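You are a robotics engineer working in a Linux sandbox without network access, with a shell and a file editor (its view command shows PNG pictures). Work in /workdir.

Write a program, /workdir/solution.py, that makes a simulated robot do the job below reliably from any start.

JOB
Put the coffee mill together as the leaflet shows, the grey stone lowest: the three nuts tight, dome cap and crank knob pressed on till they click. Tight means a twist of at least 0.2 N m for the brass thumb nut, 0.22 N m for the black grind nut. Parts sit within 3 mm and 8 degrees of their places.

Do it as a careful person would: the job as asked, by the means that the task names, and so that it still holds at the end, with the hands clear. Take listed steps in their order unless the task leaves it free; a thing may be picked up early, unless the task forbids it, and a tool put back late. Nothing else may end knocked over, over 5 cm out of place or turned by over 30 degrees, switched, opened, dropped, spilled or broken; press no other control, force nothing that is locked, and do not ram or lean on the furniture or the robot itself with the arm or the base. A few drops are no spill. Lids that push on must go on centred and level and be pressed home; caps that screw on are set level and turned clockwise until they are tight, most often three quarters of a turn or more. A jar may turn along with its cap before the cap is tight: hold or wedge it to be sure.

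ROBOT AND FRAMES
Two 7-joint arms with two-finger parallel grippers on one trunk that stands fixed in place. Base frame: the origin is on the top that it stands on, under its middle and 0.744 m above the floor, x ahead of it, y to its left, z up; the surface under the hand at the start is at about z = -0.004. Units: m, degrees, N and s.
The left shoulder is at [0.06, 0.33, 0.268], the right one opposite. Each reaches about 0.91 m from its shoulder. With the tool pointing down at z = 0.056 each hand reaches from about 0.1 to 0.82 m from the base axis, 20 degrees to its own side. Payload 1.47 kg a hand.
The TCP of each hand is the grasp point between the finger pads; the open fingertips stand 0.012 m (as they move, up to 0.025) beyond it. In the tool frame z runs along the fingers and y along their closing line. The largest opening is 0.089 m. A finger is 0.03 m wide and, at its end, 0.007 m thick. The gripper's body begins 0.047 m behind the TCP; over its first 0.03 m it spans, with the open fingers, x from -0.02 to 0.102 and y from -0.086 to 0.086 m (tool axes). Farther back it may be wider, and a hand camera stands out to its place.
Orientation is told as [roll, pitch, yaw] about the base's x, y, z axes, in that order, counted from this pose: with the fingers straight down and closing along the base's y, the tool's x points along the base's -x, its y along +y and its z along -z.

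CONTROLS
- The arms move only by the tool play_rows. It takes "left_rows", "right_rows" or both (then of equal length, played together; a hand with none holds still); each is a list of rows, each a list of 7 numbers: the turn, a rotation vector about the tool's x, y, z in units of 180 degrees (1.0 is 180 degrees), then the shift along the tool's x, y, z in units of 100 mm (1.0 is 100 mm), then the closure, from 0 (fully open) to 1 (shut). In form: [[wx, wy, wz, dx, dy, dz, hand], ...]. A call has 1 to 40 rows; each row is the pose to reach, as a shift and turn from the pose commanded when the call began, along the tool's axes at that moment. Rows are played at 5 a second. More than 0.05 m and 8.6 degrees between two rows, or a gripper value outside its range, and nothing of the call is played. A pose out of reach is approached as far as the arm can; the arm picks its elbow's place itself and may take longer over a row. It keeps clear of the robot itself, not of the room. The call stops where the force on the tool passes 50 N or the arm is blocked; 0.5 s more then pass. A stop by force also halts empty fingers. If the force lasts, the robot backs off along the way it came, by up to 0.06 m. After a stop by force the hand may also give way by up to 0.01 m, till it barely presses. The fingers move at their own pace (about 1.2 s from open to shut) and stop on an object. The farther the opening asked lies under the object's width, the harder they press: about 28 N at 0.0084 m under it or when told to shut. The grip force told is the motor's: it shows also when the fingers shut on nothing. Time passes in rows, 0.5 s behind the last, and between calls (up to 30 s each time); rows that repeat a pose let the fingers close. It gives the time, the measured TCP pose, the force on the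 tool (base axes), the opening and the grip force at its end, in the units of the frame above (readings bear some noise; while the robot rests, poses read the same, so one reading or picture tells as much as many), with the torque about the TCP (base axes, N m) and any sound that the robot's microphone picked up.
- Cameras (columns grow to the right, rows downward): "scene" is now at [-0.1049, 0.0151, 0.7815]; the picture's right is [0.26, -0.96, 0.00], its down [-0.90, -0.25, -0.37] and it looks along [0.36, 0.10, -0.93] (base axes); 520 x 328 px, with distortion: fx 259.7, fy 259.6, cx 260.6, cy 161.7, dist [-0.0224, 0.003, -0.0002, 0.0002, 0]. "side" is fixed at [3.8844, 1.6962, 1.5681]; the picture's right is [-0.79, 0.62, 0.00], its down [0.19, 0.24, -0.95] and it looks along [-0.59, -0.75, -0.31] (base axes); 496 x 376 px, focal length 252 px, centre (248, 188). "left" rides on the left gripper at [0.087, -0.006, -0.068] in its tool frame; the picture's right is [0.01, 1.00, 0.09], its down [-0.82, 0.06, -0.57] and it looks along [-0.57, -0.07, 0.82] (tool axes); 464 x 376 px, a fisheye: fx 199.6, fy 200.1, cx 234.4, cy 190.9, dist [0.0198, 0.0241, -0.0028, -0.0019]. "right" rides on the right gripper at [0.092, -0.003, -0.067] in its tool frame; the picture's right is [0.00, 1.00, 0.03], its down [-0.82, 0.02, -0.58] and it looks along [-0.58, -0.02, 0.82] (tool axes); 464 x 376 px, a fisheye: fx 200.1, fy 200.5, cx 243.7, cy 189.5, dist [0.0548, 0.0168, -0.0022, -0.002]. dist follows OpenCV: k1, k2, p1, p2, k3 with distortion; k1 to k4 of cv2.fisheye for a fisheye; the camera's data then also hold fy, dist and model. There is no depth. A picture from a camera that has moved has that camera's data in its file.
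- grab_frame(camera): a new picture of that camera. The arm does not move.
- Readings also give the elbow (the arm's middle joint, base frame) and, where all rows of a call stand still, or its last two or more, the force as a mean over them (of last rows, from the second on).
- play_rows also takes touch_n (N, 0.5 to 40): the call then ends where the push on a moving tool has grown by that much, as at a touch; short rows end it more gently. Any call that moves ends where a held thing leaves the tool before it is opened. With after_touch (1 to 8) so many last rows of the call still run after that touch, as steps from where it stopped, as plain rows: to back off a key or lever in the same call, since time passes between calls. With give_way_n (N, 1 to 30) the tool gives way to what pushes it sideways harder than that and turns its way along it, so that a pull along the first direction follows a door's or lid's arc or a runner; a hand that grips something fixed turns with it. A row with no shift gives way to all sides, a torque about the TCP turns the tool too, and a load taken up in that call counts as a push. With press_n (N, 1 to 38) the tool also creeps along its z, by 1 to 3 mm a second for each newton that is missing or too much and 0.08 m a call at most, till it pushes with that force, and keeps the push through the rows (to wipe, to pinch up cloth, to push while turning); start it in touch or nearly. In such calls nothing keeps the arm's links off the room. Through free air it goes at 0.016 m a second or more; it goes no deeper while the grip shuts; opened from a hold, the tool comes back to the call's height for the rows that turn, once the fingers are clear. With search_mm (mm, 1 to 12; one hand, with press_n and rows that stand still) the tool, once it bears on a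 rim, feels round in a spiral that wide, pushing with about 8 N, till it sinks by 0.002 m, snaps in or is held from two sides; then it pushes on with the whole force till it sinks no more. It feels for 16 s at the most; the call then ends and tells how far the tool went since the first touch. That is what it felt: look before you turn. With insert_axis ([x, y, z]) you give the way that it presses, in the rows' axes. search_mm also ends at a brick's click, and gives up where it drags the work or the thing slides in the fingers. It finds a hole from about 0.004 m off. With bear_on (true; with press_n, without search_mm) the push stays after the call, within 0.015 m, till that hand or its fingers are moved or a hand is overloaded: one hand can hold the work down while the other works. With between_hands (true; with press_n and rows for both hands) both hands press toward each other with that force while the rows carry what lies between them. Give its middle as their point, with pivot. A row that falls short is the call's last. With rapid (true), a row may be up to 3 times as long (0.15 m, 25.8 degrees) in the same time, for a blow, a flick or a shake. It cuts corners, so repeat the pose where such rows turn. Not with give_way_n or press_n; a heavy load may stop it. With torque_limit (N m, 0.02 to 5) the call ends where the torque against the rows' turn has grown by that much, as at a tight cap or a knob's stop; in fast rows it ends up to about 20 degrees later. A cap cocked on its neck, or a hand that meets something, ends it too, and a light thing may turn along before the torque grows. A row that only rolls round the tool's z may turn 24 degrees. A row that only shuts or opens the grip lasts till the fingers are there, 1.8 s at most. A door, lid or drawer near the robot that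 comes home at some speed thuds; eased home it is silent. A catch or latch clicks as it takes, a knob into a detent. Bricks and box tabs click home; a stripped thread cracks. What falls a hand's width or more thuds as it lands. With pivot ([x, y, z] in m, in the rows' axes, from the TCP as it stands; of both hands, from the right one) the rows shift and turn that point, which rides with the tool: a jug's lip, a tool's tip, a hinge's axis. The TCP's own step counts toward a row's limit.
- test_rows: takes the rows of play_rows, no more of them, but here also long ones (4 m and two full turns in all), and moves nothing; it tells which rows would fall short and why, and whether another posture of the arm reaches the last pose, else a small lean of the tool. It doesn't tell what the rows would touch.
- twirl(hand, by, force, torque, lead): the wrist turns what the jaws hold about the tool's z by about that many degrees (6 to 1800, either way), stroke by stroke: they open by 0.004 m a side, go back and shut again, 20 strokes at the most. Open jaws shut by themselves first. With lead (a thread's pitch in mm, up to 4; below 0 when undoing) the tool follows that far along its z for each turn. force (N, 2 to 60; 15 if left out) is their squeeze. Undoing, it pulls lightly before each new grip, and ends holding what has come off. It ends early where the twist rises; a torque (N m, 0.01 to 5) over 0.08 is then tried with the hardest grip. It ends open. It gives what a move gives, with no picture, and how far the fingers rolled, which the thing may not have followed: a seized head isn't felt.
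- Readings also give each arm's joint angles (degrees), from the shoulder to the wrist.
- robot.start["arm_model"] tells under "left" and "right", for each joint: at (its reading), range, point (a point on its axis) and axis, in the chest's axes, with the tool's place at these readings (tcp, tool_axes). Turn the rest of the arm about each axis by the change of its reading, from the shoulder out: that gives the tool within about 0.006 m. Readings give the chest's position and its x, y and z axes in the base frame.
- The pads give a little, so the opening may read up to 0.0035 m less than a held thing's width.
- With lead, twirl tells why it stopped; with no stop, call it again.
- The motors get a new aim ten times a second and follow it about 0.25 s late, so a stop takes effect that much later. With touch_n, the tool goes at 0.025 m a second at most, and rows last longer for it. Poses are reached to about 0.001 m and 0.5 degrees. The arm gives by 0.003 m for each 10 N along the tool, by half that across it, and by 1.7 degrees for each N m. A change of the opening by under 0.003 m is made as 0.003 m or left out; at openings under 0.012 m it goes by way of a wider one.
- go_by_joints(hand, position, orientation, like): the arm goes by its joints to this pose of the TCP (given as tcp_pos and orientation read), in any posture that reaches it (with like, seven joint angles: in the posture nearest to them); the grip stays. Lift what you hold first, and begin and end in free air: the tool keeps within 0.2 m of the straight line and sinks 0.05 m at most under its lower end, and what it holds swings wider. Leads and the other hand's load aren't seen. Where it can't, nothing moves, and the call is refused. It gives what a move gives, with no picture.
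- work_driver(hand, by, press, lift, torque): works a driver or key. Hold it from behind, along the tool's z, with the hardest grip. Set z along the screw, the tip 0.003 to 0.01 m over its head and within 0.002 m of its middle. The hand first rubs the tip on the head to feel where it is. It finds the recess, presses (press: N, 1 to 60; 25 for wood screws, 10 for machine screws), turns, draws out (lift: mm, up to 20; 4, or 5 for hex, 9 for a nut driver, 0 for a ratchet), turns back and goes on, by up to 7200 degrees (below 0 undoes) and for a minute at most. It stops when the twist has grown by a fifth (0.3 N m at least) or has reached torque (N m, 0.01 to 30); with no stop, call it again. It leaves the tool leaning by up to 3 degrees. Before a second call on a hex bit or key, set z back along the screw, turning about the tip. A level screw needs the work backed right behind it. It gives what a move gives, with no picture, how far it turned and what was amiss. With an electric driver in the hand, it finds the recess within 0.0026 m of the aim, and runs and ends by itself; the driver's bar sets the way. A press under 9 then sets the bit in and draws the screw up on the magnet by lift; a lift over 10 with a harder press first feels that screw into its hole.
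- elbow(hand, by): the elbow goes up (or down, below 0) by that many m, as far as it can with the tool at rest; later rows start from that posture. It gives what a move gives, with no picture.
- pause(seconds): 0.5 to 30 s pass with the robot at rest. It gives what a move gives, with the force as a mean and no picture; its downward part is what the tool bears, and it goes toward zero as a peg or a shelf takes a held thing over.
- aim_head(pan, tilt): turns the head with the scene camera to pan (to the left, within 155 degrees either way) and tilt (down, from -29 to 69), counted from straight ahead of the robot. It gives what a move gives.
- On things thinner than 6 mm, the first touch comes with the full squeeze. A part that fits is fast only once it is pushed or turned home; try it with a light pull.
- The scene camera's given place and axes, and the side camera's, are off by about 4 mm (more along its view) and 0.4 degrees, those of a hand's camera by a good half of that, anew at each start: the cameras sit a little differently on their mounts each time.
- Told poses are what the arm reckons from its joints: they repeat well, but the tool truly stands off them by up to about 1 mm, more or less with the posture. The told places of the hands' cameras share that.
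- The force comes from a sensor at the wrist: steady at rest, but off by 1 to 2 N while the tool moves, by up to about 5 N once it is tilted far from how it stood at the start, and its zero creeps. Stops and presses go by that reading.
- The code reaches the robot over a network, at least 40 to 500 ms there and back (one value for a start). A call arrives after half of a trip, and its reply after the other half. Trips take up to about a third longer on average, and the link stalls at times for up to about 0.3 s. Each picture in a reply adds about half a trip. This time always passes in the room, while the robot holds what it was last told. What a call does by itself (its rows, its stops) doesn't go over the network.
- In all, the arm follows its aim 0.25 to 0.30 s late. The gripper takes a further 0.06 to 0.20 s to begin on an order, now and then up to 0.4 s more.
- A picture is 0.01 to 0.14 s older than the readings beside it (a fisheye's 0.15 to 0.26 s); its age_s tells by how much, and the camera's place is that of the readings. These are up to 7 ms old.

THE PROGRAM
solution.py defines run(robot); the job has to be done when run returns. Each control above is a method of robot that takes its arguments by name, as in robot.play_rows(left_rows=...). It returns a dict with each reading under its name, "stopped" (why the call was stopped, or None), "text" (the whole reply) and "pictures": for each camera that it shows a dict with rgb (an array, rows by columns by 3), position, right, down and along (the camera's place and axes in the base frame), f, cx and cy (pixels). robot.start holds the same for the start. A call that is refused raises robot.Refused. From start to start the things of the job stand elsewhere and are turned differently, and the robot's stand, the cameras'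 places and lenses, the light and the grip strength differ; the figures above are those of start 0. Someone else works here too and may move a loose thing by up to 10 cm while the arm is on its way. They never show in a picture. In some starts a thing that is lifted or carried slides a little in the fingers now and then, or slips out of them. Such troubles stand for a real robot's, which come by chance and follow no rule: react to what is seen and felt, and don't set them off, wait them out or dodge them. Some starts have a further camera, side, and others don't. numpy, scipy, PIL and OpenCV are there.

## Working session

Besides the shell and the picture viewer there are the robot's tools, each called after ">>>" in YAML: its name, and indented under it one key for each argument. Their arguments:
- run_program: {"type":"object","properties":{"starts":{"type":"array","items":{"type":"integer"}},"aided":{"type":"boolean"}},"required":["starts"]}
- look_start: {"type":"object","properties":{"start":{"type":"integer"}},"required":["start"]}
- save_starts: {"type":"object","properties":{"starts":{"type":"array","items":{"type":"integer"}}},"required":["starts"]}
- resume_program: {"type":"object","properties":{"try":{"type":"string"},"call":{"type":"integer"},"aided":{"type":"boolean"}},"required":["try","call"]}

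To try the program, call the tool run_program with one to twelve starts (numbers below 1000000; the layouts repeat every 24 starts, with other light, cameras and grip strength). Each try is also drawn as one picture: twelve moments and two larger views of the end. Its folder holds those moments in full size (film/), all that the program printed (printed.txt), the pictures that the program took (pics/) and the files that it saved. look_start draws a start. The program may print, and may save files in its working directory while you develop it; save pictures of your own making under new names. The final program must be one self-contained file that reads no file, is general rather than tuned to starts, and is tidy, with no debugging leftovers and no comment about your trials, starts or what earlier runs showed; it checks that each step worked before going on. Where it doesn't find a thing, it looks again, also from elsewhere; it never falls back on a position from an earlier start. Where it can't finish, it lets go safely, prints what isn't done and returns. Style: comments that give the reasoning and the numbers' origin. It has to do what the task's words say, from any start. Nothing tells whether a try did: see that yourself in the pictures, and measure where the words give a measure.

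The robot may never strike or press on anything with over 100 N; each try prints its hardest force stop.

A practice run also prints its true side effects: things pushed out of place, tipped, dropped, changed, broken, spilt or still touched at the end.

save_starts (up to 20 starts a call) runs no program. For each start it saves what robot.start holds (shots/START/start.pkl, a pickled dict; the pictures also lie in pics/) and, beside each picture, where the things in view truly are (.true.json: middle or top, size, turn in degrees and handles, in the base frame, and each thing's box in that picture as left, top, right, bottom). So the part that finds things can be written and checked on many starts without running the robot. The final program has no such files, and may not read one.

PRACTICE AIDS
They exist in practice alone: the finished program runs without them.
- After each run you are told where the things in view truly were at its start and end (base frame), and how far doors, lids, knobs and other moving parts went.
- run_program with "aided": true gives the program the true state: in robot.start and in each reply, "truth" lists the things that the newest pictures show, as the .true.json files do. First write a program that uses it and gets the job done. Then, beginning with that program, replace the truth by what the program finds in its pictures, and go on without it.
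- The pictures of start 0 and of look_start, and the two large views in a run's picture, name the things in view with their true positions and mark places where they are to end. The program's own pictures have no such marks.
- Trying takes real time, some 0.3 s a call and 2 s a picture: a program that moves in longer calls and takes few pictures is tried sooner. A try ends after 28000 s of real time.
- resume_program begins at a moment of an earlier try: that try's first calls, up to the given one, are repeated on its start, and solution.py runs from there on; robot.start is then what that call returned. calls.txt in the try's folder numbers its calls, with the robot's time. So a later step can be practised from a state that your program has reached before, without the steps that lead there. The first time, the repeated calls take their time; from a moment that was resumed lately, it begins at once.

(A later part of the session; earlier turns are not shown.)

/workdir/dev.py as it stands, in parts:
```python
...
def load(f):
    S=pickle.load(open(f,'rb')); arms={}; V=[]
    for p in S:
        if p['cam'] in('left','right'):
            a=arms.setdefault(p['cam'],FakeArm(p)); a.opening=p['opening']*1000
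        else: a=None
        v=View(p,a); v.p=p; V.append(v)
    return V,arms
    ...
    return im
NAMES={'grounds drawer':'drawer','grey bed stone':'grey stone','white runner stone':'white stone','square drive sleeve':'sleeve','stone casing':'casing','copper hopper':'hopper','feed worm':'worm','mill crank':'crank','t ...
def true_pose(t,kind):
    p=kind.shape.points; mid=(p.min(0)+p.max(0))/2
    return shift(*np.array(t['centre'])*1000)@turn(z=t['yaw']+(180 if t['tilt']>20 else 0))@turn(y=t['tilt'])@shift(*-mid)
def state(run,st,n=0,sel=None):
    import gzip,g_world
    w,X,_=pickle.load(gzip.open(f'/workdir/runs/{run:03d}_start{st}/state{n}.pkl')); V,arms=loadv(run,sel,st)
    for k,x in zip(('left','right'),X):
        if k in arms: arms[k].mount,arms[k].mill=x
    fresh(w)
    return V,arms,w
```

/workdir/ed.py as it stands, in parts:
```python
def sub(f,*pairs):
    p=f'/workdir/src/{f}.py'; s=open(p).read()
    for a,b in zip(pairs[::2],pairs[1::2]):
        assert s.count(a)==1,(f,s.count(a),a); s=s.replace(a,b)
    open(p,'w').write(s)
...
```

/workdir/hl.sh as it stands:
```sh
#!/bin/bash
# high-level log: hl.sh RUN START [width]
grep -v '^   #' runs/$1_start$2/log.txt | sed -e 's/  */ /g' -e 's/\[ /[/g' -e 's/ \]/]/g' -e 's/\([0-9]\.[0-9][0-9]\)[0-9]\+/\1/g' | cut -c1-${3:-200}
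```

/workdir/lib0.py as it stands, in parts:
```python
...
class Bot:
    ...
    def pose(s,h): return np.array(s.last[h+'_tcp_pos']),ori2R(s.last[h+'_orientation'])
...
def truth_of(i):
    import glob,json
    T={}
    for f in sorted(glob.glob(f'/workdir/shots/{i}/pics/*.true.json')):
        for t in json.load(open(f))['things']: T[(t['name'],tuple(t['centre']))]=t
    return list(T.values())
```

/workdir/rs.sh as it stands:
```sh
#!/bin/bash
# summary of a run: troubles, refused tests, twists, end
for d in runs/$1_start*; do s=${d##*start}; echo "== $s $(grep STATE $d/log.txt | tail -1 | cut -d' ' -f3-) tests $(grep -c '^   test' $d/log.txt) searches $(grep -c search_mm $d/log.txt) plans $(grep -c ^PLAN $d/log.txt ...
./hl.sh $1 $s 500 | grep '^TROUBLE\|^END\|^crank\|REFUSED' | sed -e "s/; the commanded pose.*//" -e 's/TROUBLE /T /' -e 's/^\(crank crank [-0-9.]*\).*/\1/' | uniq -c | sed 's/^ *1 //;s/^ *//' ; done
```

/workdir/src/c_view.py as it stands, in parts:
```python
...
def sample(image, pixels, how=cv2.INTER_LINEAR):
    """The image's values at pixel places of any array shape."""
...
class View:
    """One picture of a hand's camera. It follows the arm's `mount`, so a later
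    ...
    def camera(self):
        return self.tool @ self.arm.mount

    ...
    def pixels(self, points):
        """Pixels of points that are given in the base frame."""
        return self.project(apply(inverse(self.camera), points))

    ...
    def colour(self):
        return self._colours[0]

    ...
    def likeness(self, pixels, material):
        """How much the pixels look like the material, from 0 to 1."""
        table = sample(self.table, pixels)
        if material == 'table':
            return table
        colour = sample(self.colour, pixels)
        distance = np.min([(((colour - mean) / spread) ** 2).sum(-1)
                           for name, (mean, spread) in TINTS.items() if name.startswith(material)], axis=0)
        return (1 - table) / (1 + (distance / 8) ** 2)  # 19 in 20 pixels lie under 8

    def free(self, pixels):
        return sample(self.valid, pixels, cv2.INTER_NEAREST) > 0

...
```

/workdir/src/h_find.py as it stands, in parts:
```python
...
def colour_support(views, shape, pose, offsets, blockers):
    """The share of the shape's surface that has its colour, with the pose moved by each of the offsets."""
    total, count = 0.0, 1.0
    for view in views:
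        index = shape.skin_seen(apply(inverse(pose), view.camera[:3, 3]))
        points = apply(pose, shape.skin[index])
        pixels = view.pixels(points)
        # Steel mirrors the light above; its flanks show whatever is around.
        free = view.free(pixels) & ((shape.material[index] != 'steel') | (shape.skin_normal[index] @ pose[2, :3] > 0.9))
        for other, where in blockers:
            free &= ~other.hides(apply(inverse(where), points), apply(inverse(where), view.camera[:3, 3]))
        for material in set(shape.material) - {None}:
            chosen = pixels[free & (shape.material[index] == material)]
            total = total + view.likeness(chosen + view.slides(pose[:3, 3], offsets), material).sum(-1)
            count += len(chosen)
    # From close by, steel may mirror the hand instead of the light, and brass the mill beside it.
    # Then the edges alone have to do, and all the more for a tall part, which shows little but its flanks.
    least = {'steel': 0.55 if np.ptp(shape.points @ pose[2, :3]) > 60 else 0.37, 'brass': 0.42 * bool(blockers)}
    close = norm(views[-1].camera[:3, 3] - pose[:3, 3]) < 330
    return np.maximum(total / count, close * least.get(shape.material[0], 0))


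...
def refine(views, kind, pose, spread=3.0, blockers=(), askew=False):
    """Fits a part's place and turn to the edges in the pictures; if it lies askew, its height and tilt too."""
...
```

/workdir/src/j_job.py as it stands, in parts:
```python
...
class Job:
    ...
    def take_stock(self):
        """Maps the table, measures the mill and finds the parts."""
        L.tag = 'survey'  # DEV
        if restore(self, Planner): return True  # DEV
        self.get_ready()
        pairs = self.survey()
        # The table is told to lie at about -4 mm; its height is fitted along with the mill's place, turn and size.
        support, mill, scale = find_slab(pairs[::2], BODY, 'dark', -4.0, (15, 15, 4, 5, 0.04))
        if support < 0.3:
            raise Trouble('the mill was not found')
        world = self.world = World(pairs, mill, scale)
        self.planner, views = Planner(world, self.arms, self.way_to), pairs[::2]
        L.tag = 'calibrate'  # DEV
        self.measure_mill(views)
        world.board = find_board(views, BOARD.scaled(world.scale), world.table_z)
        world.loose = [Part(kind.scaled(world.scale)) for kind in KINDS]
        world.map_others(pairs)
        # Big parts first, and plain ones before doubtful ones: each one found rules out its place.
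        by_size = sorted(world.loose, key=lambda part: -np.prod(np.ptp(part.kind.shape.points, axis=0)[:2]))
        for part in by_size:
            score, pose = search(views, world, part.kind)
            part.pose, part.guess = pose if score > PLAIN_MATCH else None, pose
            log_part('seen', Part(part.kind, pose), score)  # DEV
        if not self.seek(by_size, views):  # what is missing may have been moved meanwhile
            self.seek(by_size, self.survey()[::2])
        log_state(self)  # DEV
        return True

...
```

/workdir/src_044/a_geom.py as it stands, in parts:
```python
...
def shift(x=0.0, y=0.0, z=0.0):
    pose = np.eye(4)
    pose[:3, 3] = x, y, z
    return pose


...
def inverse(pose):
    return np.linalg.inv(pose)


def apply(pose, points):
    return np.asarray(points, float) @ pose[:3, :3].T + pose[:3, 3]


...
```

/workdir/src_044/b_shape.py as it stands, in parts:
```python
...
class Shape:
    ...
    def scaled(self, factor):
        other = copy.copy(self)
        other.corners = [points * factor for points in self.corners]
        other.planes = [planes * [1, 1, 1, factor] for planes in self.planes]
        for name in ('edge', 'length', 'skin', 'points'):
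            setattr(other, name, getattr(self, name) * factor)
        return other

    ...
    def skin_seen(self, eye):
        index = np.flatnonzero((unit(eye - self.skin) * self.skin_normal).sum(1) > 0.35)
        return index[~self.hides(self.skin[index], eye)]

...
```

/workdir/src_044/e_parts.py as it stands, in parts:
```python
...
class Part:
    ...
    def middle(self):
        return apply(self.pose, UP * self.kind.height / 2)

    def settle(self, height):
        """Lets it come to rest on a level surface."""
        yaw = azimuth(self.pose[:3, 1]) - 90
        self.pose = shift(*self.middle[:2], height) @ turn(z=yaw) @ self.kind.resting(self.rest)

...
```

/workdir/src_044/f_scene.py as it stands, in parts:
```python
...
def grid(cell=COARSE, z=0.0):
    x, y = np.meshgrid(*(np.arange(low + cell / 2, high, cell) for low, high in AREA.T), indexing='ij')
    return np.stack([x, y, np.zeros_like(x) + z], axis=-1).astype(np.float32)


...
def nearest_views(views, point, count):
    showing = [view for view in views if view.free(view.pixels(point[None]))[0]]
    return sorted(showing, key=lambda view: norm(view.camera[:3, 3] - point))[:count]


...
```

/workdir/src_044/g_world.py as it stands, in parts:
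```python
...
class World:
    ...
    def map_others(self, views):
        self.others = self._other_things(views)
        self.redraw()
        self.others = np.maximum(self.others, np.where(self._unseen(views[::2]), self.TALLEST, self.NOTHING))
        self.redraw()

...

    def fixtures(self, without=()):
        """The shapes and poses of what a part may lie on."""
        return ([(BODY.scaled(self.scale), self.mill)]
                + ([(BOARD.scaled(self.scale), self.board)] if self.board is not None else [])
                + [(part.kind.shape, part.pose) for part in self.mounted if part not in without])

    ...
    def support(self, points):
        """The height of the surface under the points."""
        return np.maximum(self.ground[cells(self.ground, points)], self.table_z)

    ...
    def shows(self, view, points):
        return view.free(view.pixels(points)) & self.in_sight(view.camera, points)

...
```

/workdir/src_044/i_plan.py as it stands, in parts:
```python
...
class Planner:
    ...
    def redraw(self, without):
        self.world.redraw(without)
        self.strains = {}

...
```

```bash
cd /workdir; ./rs.sh 046 | grep -v "^END\|^crank" | cut -c1-100 | head -36; ./hl.sh 046 407 150 | grep "white\|TROUBLE" | cut -c1-110 | head -22
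```

```text
== 384 1519 mounted 15 t2094.6 r2451 cpu118 tests 14 searches 8 plans 23
T put sleeve Trouble('the arm fell short')
T put thumb nut NoWay(Refused('it found no way there; nothing moved'))
== 386 1244 mounted 15 t1986.2 r2315 cpu120 tests 8 searches 8 plans 22
T pick sleeve Moved('it lies otherwise')
T pick white stone Trouble('the hand met something on its way down')
== 388 1290 mounted 15 t1721.0 r2018 cpu125 tests 20 searches 2 plans 29
T pick thumb nut Moved('it seems to lie the other way round')
4 T pick worm NoWay(Refused('it found no way there; nothing moved'))
2 T pick cap Moved('it lies otherwise')
T pick knob Moved('it lies otherwise')
== 389 1116 mounted 15 t1669.9 r2044 cpu101 tests 0 searches 5 plans 18
T pick sleeve Moved('it lies otherwise')
== 392 1082 mounted 15 t1793.4 r2091 cpu106 tests 0 searches 4 plans 17
== 400 1396 mounted 15 t2044.2 r2391 cpu254 tests 0 searches 3 plans 24
T put thumb nut Trouble('stopped in row 1 (left hand): the held thing left the tool
T pick thumb nut Trouble('stopped in row 4 (left hand): the held thing left the tool
T put crank Trouble('stopped in row 4 (left hand): the held thing left the tool
T pick grind nut Moved('it is not between the fingers')
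== 403 1184 mounted 15 t1552.8 r1900 cpu118 tests 0 searches 2 plans 25
T put white stone Trouble('it has swung round in the fingers')
T pick white stone Moved('it lies otherwise')
T pick thumb nut Moved('it is no longer there')
4 T pick cap NoWay(Refused('it found no way there; nothing moved'))
== 407 735 mounted 3 t1061.6 r1223 cpu166 tests 8 searches 1 plans 8
2 T pick white stone Moved('it is no longer there')
T put white stone Trouble('stopped in row 1 (left hand): the held thing left the tool
8 T confirm white stone Trouble('it was not found')
seen white stone 0.45 [44. -100. 3.] err[0.02 0.46 -0.1] yaw 0 lean 0/0
guess white stone 0.45 [44. -100. 3.] err[0.02 0.46 -0.1] yaw 0 lean 0/0
close white stone 0.00 [35. -99. 3.] err[70.37 -17.63 -0.1] yaw -43 lean 0/0
guess white stone 0.08 [573. -422. 3.] err[607.93 -341.22 -0.1] yaw 14 lean 0/0
guess white stone 0.40 [-34. -81. 3.] err[0.99 0.16 -0.1] yaw 12 lean 0/0
close white stone 0.32 [-35. -81. 3.] err[-0.01 -0.01 -0.1] yaw -2 lean 0/0
PLAN white stone right [-95.12 151.6] 17.6 [111.91 262.93 25.85 126.52 15.] [51.56 495.35 25.85 -51.56 15.]
close white stone 0.17 [-35. -80. 3.] err[0.14 0.98 -0.1] yaw -0 lean 0/0
TROUBLE pick white stone Moved('it is no longer there')
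guess white stone 0.32 [-35. -81. 3.] err[0.23 -0.03 -0.1] yaw -1 lean 0/0
close white stone 0.32 [-35. -81. 3.] err[-0.06 -0.28 -0.1] yaw -1 lean 0/0
PLAN white stone right [-95.12 151.6] 15.4 [113.7 256.65 25.85 125.71 15.] [50.42 498.09 25.85 -65.42 15.]
final white stone 0.68 [-35. -81. 3.] err[-0.06 -0.28 -0.1] yaw -1 lean 0/0
gripped white stone w-1.1
inhand white stone 0.75 [-0.71 -0.16 -0.37 -0.39] 0.77 [-0.18 -0.75 -0.13 -0.47] 0.78
arrived white stone w-1.1 err[-0.12 -1.23 -0.4] yaw -1 lean 0/0 | was err[0.64 -1.23 -0.18] yaw -1 lean 0/0
PLAN white stone right mount 0.6 [50.91 496.17 23.73 -65.91 33.] [35.86 352.38 100.37 -60.04 33.]
close white stone 0.17 [362. 58. 3.] err[-0.05 0.71 -0.1] yaw 1 lean 0/0
TROUBLE pick white stone Moved('it is no longer there')
guess white stone 0.42 [362. 58. 3.] err[0.13 1.16 -0.1] yaw 1 lean 0/0
close white stone 0.24 [362. 58. 3.] err[-0.13 1.03 -0.1] yaw 1 lean 0/0
PLAN white stone left mount 1.5 [-41.27 416.2 23.73 28.26 33.] [-57.8 536.01 100.37 33.63 33.]
```

```bash
cd /workdir && ./hl.sh 046 407 150 | grep "^close white\|^guess white" | tail -n +10 | awk '{print $1,$4,$5,$6}' | head -24 | tr '\n' ';'; echo; v=$(grep " view .*confirm white stone" runs/046_start407/log.txt | awk '{print $3}' | tr '\n' ' '); echo $v | cut -c1-300; grep -B12 "^close white stone 0.[12].*\[358" runs/046_start407/log.txt | grep " view " | awk '{print $3}' | head -6 | tr '\n' ,
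```

```text
guess 0.42 [362. 58.;close 0.24 [362. 58.;guess 0.40 [358. 44.;close 0.19 [358. 44.;guess 0.04 [332. -108.;guess 0.48 [359. 45.;close 0.21 [359. 45.;guess 0.08 [569. -420.;guess 0.41 [359. 45.;close 0.21 [359. 45.;guess 0.03 [344. -111.;guess 0.53 [359. 45.;close 0.20 [359. 45.;guess 0.09 [572. -420.;guess 0.42 [359. 45.;close 0.20 [359. 45.;guess 0.03 [343. -111.;guess 0.48 [359. 45.;close 0.21 [359. 45.;guess 0.06 [572. -420.;guess 0.42 [359. 45.;close 0.21 [359. 45.;guess 0.03 [343. -110.;guess 0.52 [359. 44.;
52 53 104 105 122 123 131 132 133 139 140 141 142 143 144 145 146 147 148 149 150 151 152 153 154 155 156 157 158 159 160 161 162 163 164 165 166 167 168 169 170 171 172 173 174 175 176 177 178 179 180 184 185 186 187 188 189 190 191 192 193 194 195 196 197 198 199 200 201 202 203 204 205 206 207 20
139,140,141,
```

```bash
cd /workdir && python crop.py "46:407:white stone:136,137,138,139,140,141" 2>&1 | tail -3; cat > t42.py <<'E'
from dev import *
from j_job import *
sel=[136,137,138,139,140,141]
V,arms,w=state(46,407,0,sel); kind=next(p.kind for p in w.loose if p.kind.name=='white stone'); pose=shift(358.5,44.5,w.table_z)
for i in sel:
    v=V[i]; j=kind.shape.skin_seen(apply(inverse(pose),v.camera[:3,3])); top=kind.shape.skin_normal[j][:,2]>.9; c=sample(v.colour,v.pixels(apply(pose,kind.shape.skin[j])))
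    print(i,top.mean().round(2),np.median(c[top],axis=0).round(2),np.median(c[~top],axis=0).round(2))
E
python t42.py
```

```text
136 1.0 [0.22 0.04 0.8 ] [nan nan nan]
137 1.0 [0.24 0.05 0.87] [nan nan nan]
138 1.0 [0.23 0.05 0.86] [nan nan nan]
139 0.68 [0.37 0.03 0.97] [ 0.33 -0.01  0.03]
140 0.68 [0.33 0.04 0.96] [ 0.32 -0.07 -0.42]
141 0.68 [0.26 0.03 0.95] [ 0.22  0.02 -0.56]
numpy/_core/fromnumeric.py:3860: RuntimeWarning: Mean of empty slice.
  return _methods._mean(a, axis=axis, dtype=dtype,
numpy/_core/_methods.py:136: RuntimeWarning: invalid value encountered in divide
  ret = um.true_divide(
```

View /workdir/v/a.png

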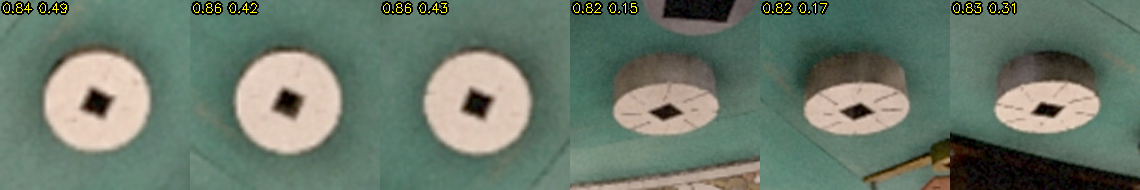

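```bash
cd /workdir && cat > t43.py <<'E'
from dev import *
from j_job import *
import glob,sys,warnings; warnings.simplefilter('ignore')
out={}
for f in sorted(glob.glob('runs/0*/state0.pkl'))[int(sys.argv[1])::2]:
    run,st=int(f[5:8]),int(f.split('start')[1].split('/')[0])
    if run<34 or run in(39,40,41): continue
    try: V,arms,w=state(run,st,0,range(0,36,2)); w.redraw()
    except Exception as e: print(f,repr(e)[:80]); continue
    V=V[:36:2]; row={}
    for t in lib0.truth_of(st%24):
        name=NAMES.get(t['name'])
        if name not in [k.name for k in KINDS]: continue
        kind=next(k for k in KINDS if k.name==name).scaled(w.scale); p=Part(kind,true_pose(t,kind)); p.settle(w.table_z+8 if name=='sleeve' else w.support(p.middle)); cs=[]
        for v in nearest_views([v for v in V if w.shows(v,p.middle[None])[0]],p.middle,3):
            q=refine([v],kind,p.pose,1.0); i=kind.shape.skin_seen(apply(inverse(q),v.camera[:3,3])); i=i[kind.shape.material[i]==kind.shape.material[0]]
            if name in('washer','white stone','grey stone','worm'): i=i[kind.shape.skin_normal[i][:,2]>.9]
            if len(i): cs.append(np.median(sample(v.colour,v.pixels(apply(q,kind.shape.skin[i]))),axis=0))
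        row[name]=np.mean(cs,axis=0) if cs else np.full(3,np.nan)
    # the hand's own black
    row['hand']=np.median([np.median(v.colour[(v.valid==0)&(v.rgb.mean(-1)>12)&(v.rgb.mean(-1)<70)&(np.hypot(*np.mgrid[-188:188,-232:232])<150)],axis=0) for v in V],axis=0)
    pts=grid(FINE)[::4,::4]; h=w.others[::4,::4]; pts[...,2]=h-15; pts=pts[(h>150)&(h<280)]
    c=np.vstack([sample(v.colour,v.pixels(pts))[v.free(v.pixels(pts))] for v in V]); c=c[c[:,2]>np.percentile(c[:,2],60)]; row['leaf']=np.median(c,axis=0)
    out[st]=row
pickle.dump(out,open(f'v/tints{sys.argv[1]}.pkl','wb'))
E
(python t43.py 0 & python t43.py 1; wait) 2>&1 | tail -5; cat > t44.py <<'E'
import pickle,numpy as np
np.set_printoptions(precision=2,suppress=True,linewidth=200)
D={**pickle.load(open('v/tints0.pkl','rb')),**pickle.load(open('v/tints1.pkl','rb'))}; S=sorted(D); print(len(S))
g=lambda n:np.array([D[s].get(n,np.full(3,np.nan)) for s in S])
for n in D[407]:
    a=g(n); print(f'{n:12}',np.nanmedian(a,0),'sd',np.nanstd(a,0),'-leaf',np.nanstd(a-g('leaf'),0),'-hand',np.nanstd(a-g('hand'),0),'407:',D[407][n])
E
python t44.py
```

```text
72
drawer       [ 0.33 -0.33 -0.24] sd [0.07 0.08 0.21] -leaf [0.05 0.08 0.2 ] -hand [0.11 0.07 0.36] 407: [ 0.5  -0.3  -0.47]
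grey stone   [ 0.03  0.06 -0.29] sd [0.05 0.05 0.11] -leaf [0.03 0.04 0.1 ] -hand [0.08 0.04 0.32] 407: [ 0.19  0.18 -0.14]
white stone  [ 0.03 -0.01  0.63] sd [0.06 0.06 0.11] -leaf [0.02 0.04 0.09] -hand [0.09 0.05 0.27] 407: [0.21 0.06 0.77]
sleeve       [ 0.14 -0.11  0.1 ] sd [0.11 0.13 0.29] -leaf [0.09 0.12 0.24] -hand [0.13 0.13 0.37] 407: [ 0.52 -0.2  -0.24]
casing       [ 0.02 -0.45 -0.11] sd [0.07 0.08 0.33] -leaf [0.05 0.08 0.33] -hand [0.11 0.09 0.44] 407: [ 0.2  -0.42  0.29]
hopper       [ 0.38 -0.45  0.34] sd [0.12 0.12 0.14] -leaf [0.11 0.11 0.2 ] -hand [0.15 0.11 0.34] 407: [ 0.62 -0.4   0.25]
worm         [-0.04  0.06  0.42] sd [0.05 0.07 0.13] -leaf [0.03 0.04 0.15] -hand [0.09 0.06 0.3 ] 407: [0.15 0.11 0.32]
crank        [ 0.11 -0.52  0.43] sd [0.07 0.1  0.17] -leaf [0.05 0.09 0.14] -hand [0.12 0.1  0.33] 407: [ 0.32 -0.51  0.52]
washer       [0.04 0.04 0.66] sd [0.07 0.07 0.14] -leaf [0.04 0.04 0.12] -hand [0.1  0.06 0.3 ] 407: [0.26 0.1  0.44]
spacer       [ 0.63 -0.08 -0.29] sd [0.15 0.12 0.13] -leaf [0.15 0.11 0.17] -hand [0.18 0.11 0.33] 407: [ 0.74 -0.07 -0.17]
thumb nut    [ 0.1  -0.52  0.5 ] sd [0.07 0.1  0.2 ] -leaf [0.05 0.09 0.16] -hand [0.11 0.09 0.31] 407: [ 0.31 -0.52  0.64]
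grind nut    [ 0.02 -0.02 -0.89] sd [0.05 0.05 0.13] -leaf [0.04 0.05 0.17] -hand [0.09 0.04 0.37] 407: [ 0.11  0.05 -1.03]
cap          [ 0.07 -0.45 -0.03] sd [0.05 0.08 0.18] -leaf [0.04 0.09 0.14] -hand [0.1  0.08 0.34] 407: [ 0.22 -0.4   0.04]
knob         [ 0.35 -0.17 -0.95] sd [0.08 0.07 0.13] -leaf [0.07 0.07 0.14] -hand [0.11 0.06 0.36] 407: [ 0.48 -0.15 -1.05]
hand         [-0.02 -0.03 -0.69] sd [0.09 0.03 0.33] -leaf [0.09 0.05 0.28] -hand [0. 0. 0.] 407: [ 0.03 -0.   -0.35]
leaf         [ 0.02 -0.01  0.63] sd [0.05 0.06 0.13] -leaf [0. 0. 0.] -hand [0.09 0.05 0.28] 407: [0.2  0.08 0.68]
```

```bash
cd /workdir && sed -n 1,11p src/c_view.py | tail -6 | cut -c1-130; grep -n "^def grid" -A8 src/f_scene.py | cut -c1-130; grep -n "class FA\|class FakeArm\|class .*Arm" *.py | head -3; python - <<'E'
from ed import *
sub('c_view','''        colour = sample(self.colour, pixels)
        distance''','''        colour = sample(self.colour, pixels) - self.cast
        distance''')
sub('g_world','''    def fixtures(self, without=()):''','''    def colour_cast(self, views):
        """How far the table's own shade puts all colours off; the leaflet's white paper shows that."""
        points = grid(FINE, z=self.others - 15)[::4, ::4]
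        points = points[(points[..., 2] > 135) & (points[..., 2] < self.TALLEST - 25)]
        colours = np.vstack([PAPER_TINT] + [sample(view.colour, pixels)[view.free(pixels)]
                                            for view in views for pixels in [view.pixels(points)]])
        paper = np.median(colours[colours[:, 2] >= np.percentile(colours[:, 2], 60)], axis=0)
        return np.clip((paper - PAPER_TINT) * [1, 0.8, 0.5], -0.25, 0.25)  # its brightness also goes by the light's slant

    def fixtures(self, without=()):''')
sub('j_job','''        world.map_others(pairs)
        # Big''','''        world.map_others(pairs)
        View.cast = world.colour_cast(views)
        # Big''')
sub('h_find','''    # From close by, steel may mirror the hand instead of the light, and brass the mill beside it.
    # Then the edges alone have to do, and all the more for a tall part, which shows little but its flanks.
    least = {'steel': 0.55 if np.ptp(shape.points @ pose[2, :3]) > 60 else 0.37, 'brass': 0.42 * bool(blockers)}
''','''    # From close by, very plain edges are enough. Less has to do for steel, which may mirror the hand instead of
    # the light, above all where it shows little but its flanks, and for brass, which may mirror the mill beside it.
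    least = {'steel': 0.55 if np.ptp(shape.points @ pose[2, :3]) > 60 else 0.37, 'brass': 0.42 if blockers else 0.3}
''','least.get(shape.material[0], 0))','least.get(shape.material[0], 0.3))')
E
grep -n "^class View" -A16 src/c_view.py | cut -c1-130
```

```text
FULL_OPENING = 88.8

# View.colour of the table, and its mean and spread on each material, measured against the white gripper.
TABLE_TINT = np.array([-0.28, 0.0])
TINTS = {
11:def grid(cell=COARSE, z=0.0):
12-    x, y = np.meshgrid(*(np.arange(low + cell / 2, high, cell) for low, high in AREA.T), indexing='ij')
13-    return np.stack([x, y, np.zeros_like(x) + z], axis=-1).astype(np.float32)
14-
15-
16-def cells(chart, points):
17-    """The index into a map of AREA for each point."""
18-    cell = (AREA[1, 0] - AREA[0, 0]) / len(chart)
19-    return tuple(((points[..., k] - AREA[0, k]) / cell).clip(0, chart.shape[k] - 1).astype(int) for k in (0, 1))
clean_038.py:29:# class Arm and camera_pose convert from and to the robot's metres.
clean_038.py:541:class Arm:
dev.py:6:class FakeArm:
60:class View:
61-    """One picture of a hand's camera. It follows the arm's `mount`, so a later
62-    calibration of the mount corrects earlier pictures too."""
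63-
64-    def __init__(self, picture, arm):
65-        self.arm, self.opening = arm, arm.opening
66-        self.told = camera_pose(picture)
67-        self.focal = np.array([picture['f'], picture['fy']])
68-        self.centre = np.array([picture['cx'], picture['cy']])
69-        self.distortion = np.array(picture['dist'][:4])
70-        self.rgb = np.asarray(picture['rgb'], np.uint8)
71-
72-    @property
73-    def tool(self):
74-        return self.told @ inverse(self.arm.told_mount)
75-
76-    @property
```

```bash
cd /workdir && grep -n "TABLE_TINT\|PAPER_TINT\|cast" src/*.py | cut -c1-170; sed -n 1,75p src/c_view.py
```

```text
src/c_view.py:10:TABLE_TINT = np.array([-0.28, 0.0])
src/c_view.py:118:        the table top. Each picture has its own cast and exposure; the table gives both."""
src/c_view.py:126:        seen = np.r_[sample(colour, pixels[self.free(pixels)]), [[*TABLE_TINT, 4.6]]]
src/c_view.py:130:        colour += np.float32([*TABLE_TINT, 0] - table)
src/c_view.py:132:        tint = TABLE_TINT / (TABLE_TINT @ TABLE_TINT)
src/c_view.py:150:        colour = sample(self.colour, pixels) - self.cast
src/g_world.py:126:    def colour_cast(self, views):
src/g_world.py:130:        colours = np.vstack([PAPER_TINT] + [sample(view.colour, pixels)[view.free(pixels)]
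src/g_world.py:133:        return np.clip((paper - PAPER_TINT) * [1, 0.8, 0.5], -0.25, 0.25)  # its brightness also goes by the light's slant
src/j_job.py:198:        View.cast = world.colour_cast(views)
from b_shape import *  # DEV

# ----------------------------------------------------------------------------
# Pictures, and fitting shapes to their edges
# ----------------------------------------------------------------------------

FULL_OPENING = 88.8

# View.colour of the table, and its mean and spread on each material, measured against the white gripper.
TABLE_TINT = np.array([-0.28, 0.0])
TINTS = {
    'black': ((-0.02, -0.02, -1.0), (0.12, 0.09, 0.4)),
    'brass': ((0.03, -0.55, 0.0), (0.11, 0.2, 0.7)),
    'lit brass': ((0.05, -0.48, 0.6), (0.11, 0.2, 0.22)),
    'copper': ((0.4, -0.48, 0.1), (0.17, 0.2, 0.45)),
    'dark': ((0.35, -0.2, -0.95), (0.2, 0.17, 0.4)),
    'grey': ((-0.02, 0.03, -0.4), (0.09, 0.07, 0.3)),
    'red': ((0.75, -0.08, -0.35), (0.28, 0.12, 0.35)),
    'red on wood': ((0.86, -0.45, -0.25), (0.12, 0.2, 0.3)),  # a small part takes on the hue round it
    'steel': ((0.0, -0.01, 0.5), (0.1, 0.1, 0.3)),
    'white': ((0.0, -0.01, 0.5), (0.08, 0.08, 0.4)),
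    'wood': ((0.37, -0.42, -0.5), (0.18, 0.22, 0.6)),
}


def fingertip(opening):
    """How far the fingertips stand beyond the TCP. The fingers swing on 55 mm
    links, which gives the stated 12 mm when open and 25 mm at the most."""
    return np.sqrt(55 ** 2 - (opening / 2 - 9) ** 2) - 29.9


def gripper_solids(opening):
    """The palm and the fingers in the tool frame, measured with the other hand's camera."""
    finger = (np.r_[rectangle(-15, 15, 0, 7, 0), rectangle(-15, 15, 0, 13, -12),
                    rectangle(-15, 15, 0, 15, -42)],
              np.r_[rectangle(-15, 15, 4, 15, -35), box(-15, 15, 4, 42, -75, -58)])
    palm = np.r_[rectangle(-20, 20, -48, 48, -46), rectangle(-27, 27, -55, 55, -52),
                 rectangle(-35, 35, -55, 55, -110)]
    return [palm] + [(solid + [0, opening / 2, fingertip(opening)]) * [1, sign, 1]
                     for solid in finger for sign in (1, -1)]


def sample(image, pixels, how=cv2.INTER_LINEAR):
    """The image's values at pixel places of any array shape."""
    flat = np.clip(pixels.reshape(-1, 2), -9, 9999).astype(np.float32)
    padded = np.zeros((len(flat) // 256 + 1, 256, 2), np.float32)
    padded.reshape(-1, 2)[:len(flat)] = flat
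    values = cv2.remap(image, padded, None, how).reshape((-1,) + image.shape[2:])
    return values[:len(flat)].reshape(pixels.shape[:-1] + image.shape[2:])


def camera_pose(picture):
    """The camera's told pose: x to the picture's right, y down and z along its view."""
    pose = shift(*np.array(picture['position']) * 1000)
    axes = np.array([picture['right'], picture['down'], picture['along']], float).T
    pose[:3, :3] = Rotation.from_matrix(axes).as_matrix()
    return pose


class View:
    """One picture of a hand's camera. It follows the arm's `mount`, so a later
    calibration of the mount corrects earlier pictures too."""

    def __init__(self, picture, arm):
        self.arm, self.opening = arm, arm.opening
        self.told = camera_pose(picture)
        self.focal = np.array([picture['f'], picture['fy']])
        self.centre = np.array([picture['cx'], picture['cy']])
        self.distortion = np.array(picture['dist'][:4])
        self.rgb = np.asarray(picture['rgb'], np.uint8)

    @property
    def tool(self):
        return self.told @ inverse(self.arm.told_mount)
```

```bash
cd /workdir && grep -n "def colour_cast" -A32 src/g_world.py
```

```text
126:    def colour_cast(self, views):
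127-        """How far the table's own shade puts all colours off; the leaflet's white paper shows that."""
128-        points = grid(FINE, z=self.others - 15)[::4, ::4]
129-        points = points[(points[..., 2] > 135) & (points[..., 2] < self.TALLEST - 25)]
130-        colours = np.vstack([PAPER_TINT] + [sample(view.colour, pixels)[view.free(pixels)]
131-                                            for view in views for pixels in [view.pixels(points)]])
132-        paper = np.median(colours[colours[:, 2] >= np.percentile(colours[:, 2], 60)], axis=0)
133-        return np.clip((paper - PAPER_TINT) * [1, 0.8, 0.5], -0.25, 0.25)  # its brightness also goes by the light's slant
134-
135-    def fixtures(self, without=()):
136-        """The shapes and poses of what a part may lie on."""
137-        return ([(BODY.scaled(self.scale), self.mill)]
138-                + ([(BOARD.scaled(self.scale), self.board)] if self.board is not None else [])
139-                + [(part.kind.shape, part.pose) for part in self.mounted if part not in without])
140-
141-    def redraw(self, without=()):
142-        self.ground = np.full_like(self.others, self.NOTHING)
143-        for shape, pose in self.fixtures(without):
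144-            draw(self.ground, shape.corners, pose)
145-        self.fixed = draw(np.maximum(self.ground, self.others), ROBOT)
146-        chart, parts = self.fixed.copy(), [part for part in self.loose if part not in without]
147-        for part in parts:
148-            part.guess = part.guess if part.pose is None else part.pose
149-            if part.guess is not None:
150-                draw(chart, part.kind.shape.corners, part.guess)
151-        # How high the hand keeps over the bare table; a part that is not on the map may be 90 mm tall.
152-        self.clearance = 110 if any(part.pose is None for part in parts) else 45
153-        self.charts = [chart]
154-        for step in np.diff(MARGINS):
155-            self.charts.append(cv2.dilate(self.charts[-1], disc(int(step / FINE))))
156-
157-    def support(self, points):
158-        """The height of the surface under the points."""
```

```bash
cd /workdir && sed -n 75,175p src/c_view.py; sed -n 180,215p src/j_job.py; grep -n "def restore" -A25 src/*.py | cut -c1-160 | head -50
```

```text
    @property
    def camera(self):
        return self.tool @ self.arm.mount

    def project(self, points):
        """Pixels of points that are given in the camera's frame, by OpenCV's fisheye model.
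        What lies over 80 degrees off the axis is put far outside the picture."""
        across = np.hypot(points[..., 0], points[..., 1]) + 1e-9
        angle = np.arctan2(across, points[..., 2])
        radius = np.where(angle < 1.4, angle * np.polyval([*self.distortion[::-1], 1], angle ** 2), 9.0)
        return points[..., :2] * (radius / across)[..., None] * self.focal + self.centre

    def pixels(self, points):
        """Pixels of points that are given in the base frame."""
        return self.project(apply(inverse(self.camera), points))

    def slides(self, point, offsets):
        """How far what is about a point moves in the picture when it moves by each of the offsets."""
        return (self.pixels(point + offsets) - self.pixels(point))[..., None, :]

    def blank(self, mask, points):
        """Clears the mask where the picture shows a convex solid, given in the camera's frame."""
        share = np.linspace(0, 1, 5)[:, None, None, None]  # the lens bends its edges
        dense = (points[:, None] * share + points[None] * (1 - share)).reshape(-1, 3)
        dense = dense[dense[:, 2] > 0.18 * norm(dense)]
        if len(dense):
            cv2.fillConvexPoly(mask, cv2.convexHull(self.project(dense).round().astype(np.int32)), 0)

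    @cached_property
    def valid(self):
        """1 where the picture shows neither the lens's black rim nor the own gripper."""
        rows, columns = np.indices(self.rgb.shape[:2])
        radius = np.hypot(columns - self.centre[0], rows - self.centre[1]).astype(int)
        lit = ndimage.mean(self.rgb.max(2) > 30, radius, np.arange(radius.max()))
        valid = (radius <= np.flatnonzero(lit > 0.2).max(initial=0) - 3).astype(np.uint8)
        for solid in gripper_solids(self.opening):
            self.blank(valid, apply(inverse(self.arm.mount), solid))
        return cv2.erode(valid, np.ones((5, 5), np.uint8), borderValue=0)

    @cached_property
    def _colours(self):
        """Per pixel (ln red/green, ln blue/green, ln brightness), and how much it looks like
        the table top. Each picture has its own cast and exposure; the table gives both."""
        logs = np.log(cv2.GaussianBlur(self.rgb.astype(np.float32), (0, 0), 0.7) + 10)
        colour = logs @ np.array([[1, -1, 0], [0, -1, 1], [0.4, 0.5, 0.1]], np.float32).T
        # Of all that lies between the arms' far reaches, the table is the bluest green.
        line = np.tan(np.linspace(-1, 1, 60))
        rays = np.stack(np.meshgrid(line, line, 1.0), axis=-1).reshape(-1, 3) @ self.told[:3, :3].T
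        ground = self.told[:3, 3] + rays * self.told[2, 3] / np.maximum(-rays[:, 2:], 0.01)
        pixels = self.pixels(ground[(np.abs(ground[:, :2] - [300, 0]) < [400, 800]).all(1)])
        seen = np.r_[sample(colour, pixels[self.free(pixels)]), [[*TABLE_TINT, 4.6]]]
        seen = seen[seen[:, 2] > np.percentile(seen[:, 2], 70) - 0.8]
        blueness = 0.4 * seen[:, 1] - seen[:, 0]
        table = np.median(seen[blueness >= np.percentile(blueness, 90) - 0.12], axis=0)
        colour += np.float32([*TABLE_TINT, 0] - table)
        # 1 at the table's own tint and beyond, 0 at grey; other hues and deep shade count less.
        tint = TABLE_TINT / (TABLE_TINT @ TABLE_TINT)
        along, aside = colour[..., :2] @ tint, np.abs(colour[..., :2] @ [tint[1], -tint[0]])
        likeness = np.clip((along - 0.3) / 0.35, 0, 1) * np.clip((0.75 - aside) / 0.3, 0, 1)
        return colour, (likeness * np.clip((colour[..., 2] + 1.5) / 0.4, 0, 1)).astype(np.float32)

    @property
    def colour(self):
        return self._colours[0]

    @property
    def table(self):
        return self._colours[1]

    def likeness(self, pixels, material):
        """How much the pixels look like the material, from 0 to 1."""
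        table = sample(self.table, pixels)
        if material == 'table':
            return table
        colour = sample(self.colour, pixels) - self.cast
        distance = np.min([(((colour - mean) / spread) ** 2).sum(-1)
                           for name, (mean, spread) in TINTS.items() if name.startswith(material)], axis=0)
        return (1 - table) / (1 + (distance / 8) ** 2)  # 19 in 20 pixels lie under 8

    def free(self, pixels):
        return sample(self.valid, pixels, cv2.INTER_NEAREST) > 0

    @cached_property
    def slopes(self):
        """Gradients of brightness and two colour differences, relative to the local
        brightness, so that edges count alike in light and shade."""
        mix = np.array([[0.3, 0.55, 0.15], [0.7, -0.7, 0], [0.25, 0.25, -0.5]], np.float32)
        image = cv2.GaussianBlur(self.rgb.astype(np.float32) @ mix.T, (0, 0), 0.6)
        level = (cv2.GaussianBlur(image[..., 0], (0, 0), 6) + 40)[..., None]
        return [cv2.Scharr(image, -1, *d) / 32 / level for d in ((1, 0), (0, 1))]

    def slope_along(self, pixels, directions, how=cv2.INTER_LINEAR):
        across, down = (sample(slope, pixels, how) for slope in self.slopes)
        return norm(across * directions[..., :1] + down * directions[..., 1:])


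@dataclass
class Trace:
    """The edges of a shape that show in one picture."""
    index: np.ndarray

    def take_stock(self):
        """Maps the table, measures the mill and finds the parts."""
        L.tag = 'survey'  # DEV
        if restore(self, Planner): return True  # DEV
        self.get_ready()
        pairs = self.survey()
        # The table is told to lie at about -4 mm; its height is fitted along with the mill's place, turn and size.
        support, mill, scale = find_slab(pairs[::2], BODY, 'dark', -4.0, (15, 15, 4, 5, 0.04))
        if support < 0.3:
            raise Trouble('the mill was not found')
        world = self.world = World(pairs, mill, scale)
        self.planner, views = Planner(world, self.arms, self.way_to), pairs[::2]
        L.tag = 'calibrate'  # DEV
        self.measure_mill(views)
        world.board = find_board(views, BOARD.scaled(world.scale), world.table_z)
        world.loose = [Part(kind.scaled(world.scale)) for kind in KINDS]
        world.map_others(pairs)
        View.cast = world.colour_cast(views)
        # Big parts first, and plain ones before doubtful ones: each one found rules out its place.
        by_size = sorted(world.loose, key=lambda part: -np.prod(np.ptp(part.kind.shape.points, axis=0)[:2]))
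        for part in by_size:
            score, pose = search(views, world, part.kind)
            part.pose, part.guess = pose if score > PLAIN_MATCH else None, pose
            log_part('seen', Part(part.kind, pose), score)  # DEV
        if not self.seek(by_size, views):  # what is missing may have been moved meanwhile
            self.seek(by_size, self.survey()[::2])
        log_state(self)  # DEV
        return True

    def seek(self, parts, views, fallen=False):
        """Looks for the parts in pictures of the whole table; returns whether all were found."""
        world = self.world
        for part in parts:
            if part.kind.name in ON_BOARD and world.board is not None and part.last_seen is None:
                self.confirm(part, views, (apply(world.board, [ON_BOARD[part.kind.name] * world.scale, 0, 0]), 35))
src/devlog.py:48:def restore(job,Planner):
src/devlog.py-49-    import gzip
src/devlog.py-50-    if not getattr(L,'resume',None): return False
src/devlog.py-51-    job.world,A,act=pickle.load(gzip.open(L.resume))
src/devlog.py-52-    fresh(job.world)
src/devlog.py-53-    for a,x in zip(job.arms,A):
src/devlog.py-54-        a.mount,a.mill=x
src/devlog.py-55-        if getattr(L,'foreign',0): a.mount=a.told_mount.copy()
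src/devlog.py-56-        if a.name==act: job.active=a
src/devlog.py-57-    if getattr(L,'foreign',0): job.active=min(job.arms,key=lambda a:abs(a.polar(a.aim)[0]))
src/devlog.py-58-    job.planner=Planner(job.world,job.arms,job.way_to); job.world.redraw(); return True
src/devlog.py-59-def log_end(job):
src/devlog.py-60-    if job.world is None: return
src/devlog.py-61-    L.tag='end'; w=job.world; T={}
src/devlog.py-62-    if 'truth' not in job.robot.start: return
src/devlog.py-63-    for t in job.robot.grab_frame(camera='scene')['truth']: T[t['name'],tuple(t['centre'])]=t
src/devlog.py-64-    log('END',f'scale {w.scale:.3f}','; '.join(f"{NAMES[t['name']]} {(apply(inverse(w.mill),np.r_[t['centre'][:2],t['foot_top_z'][0]]*1000)/w.s
```

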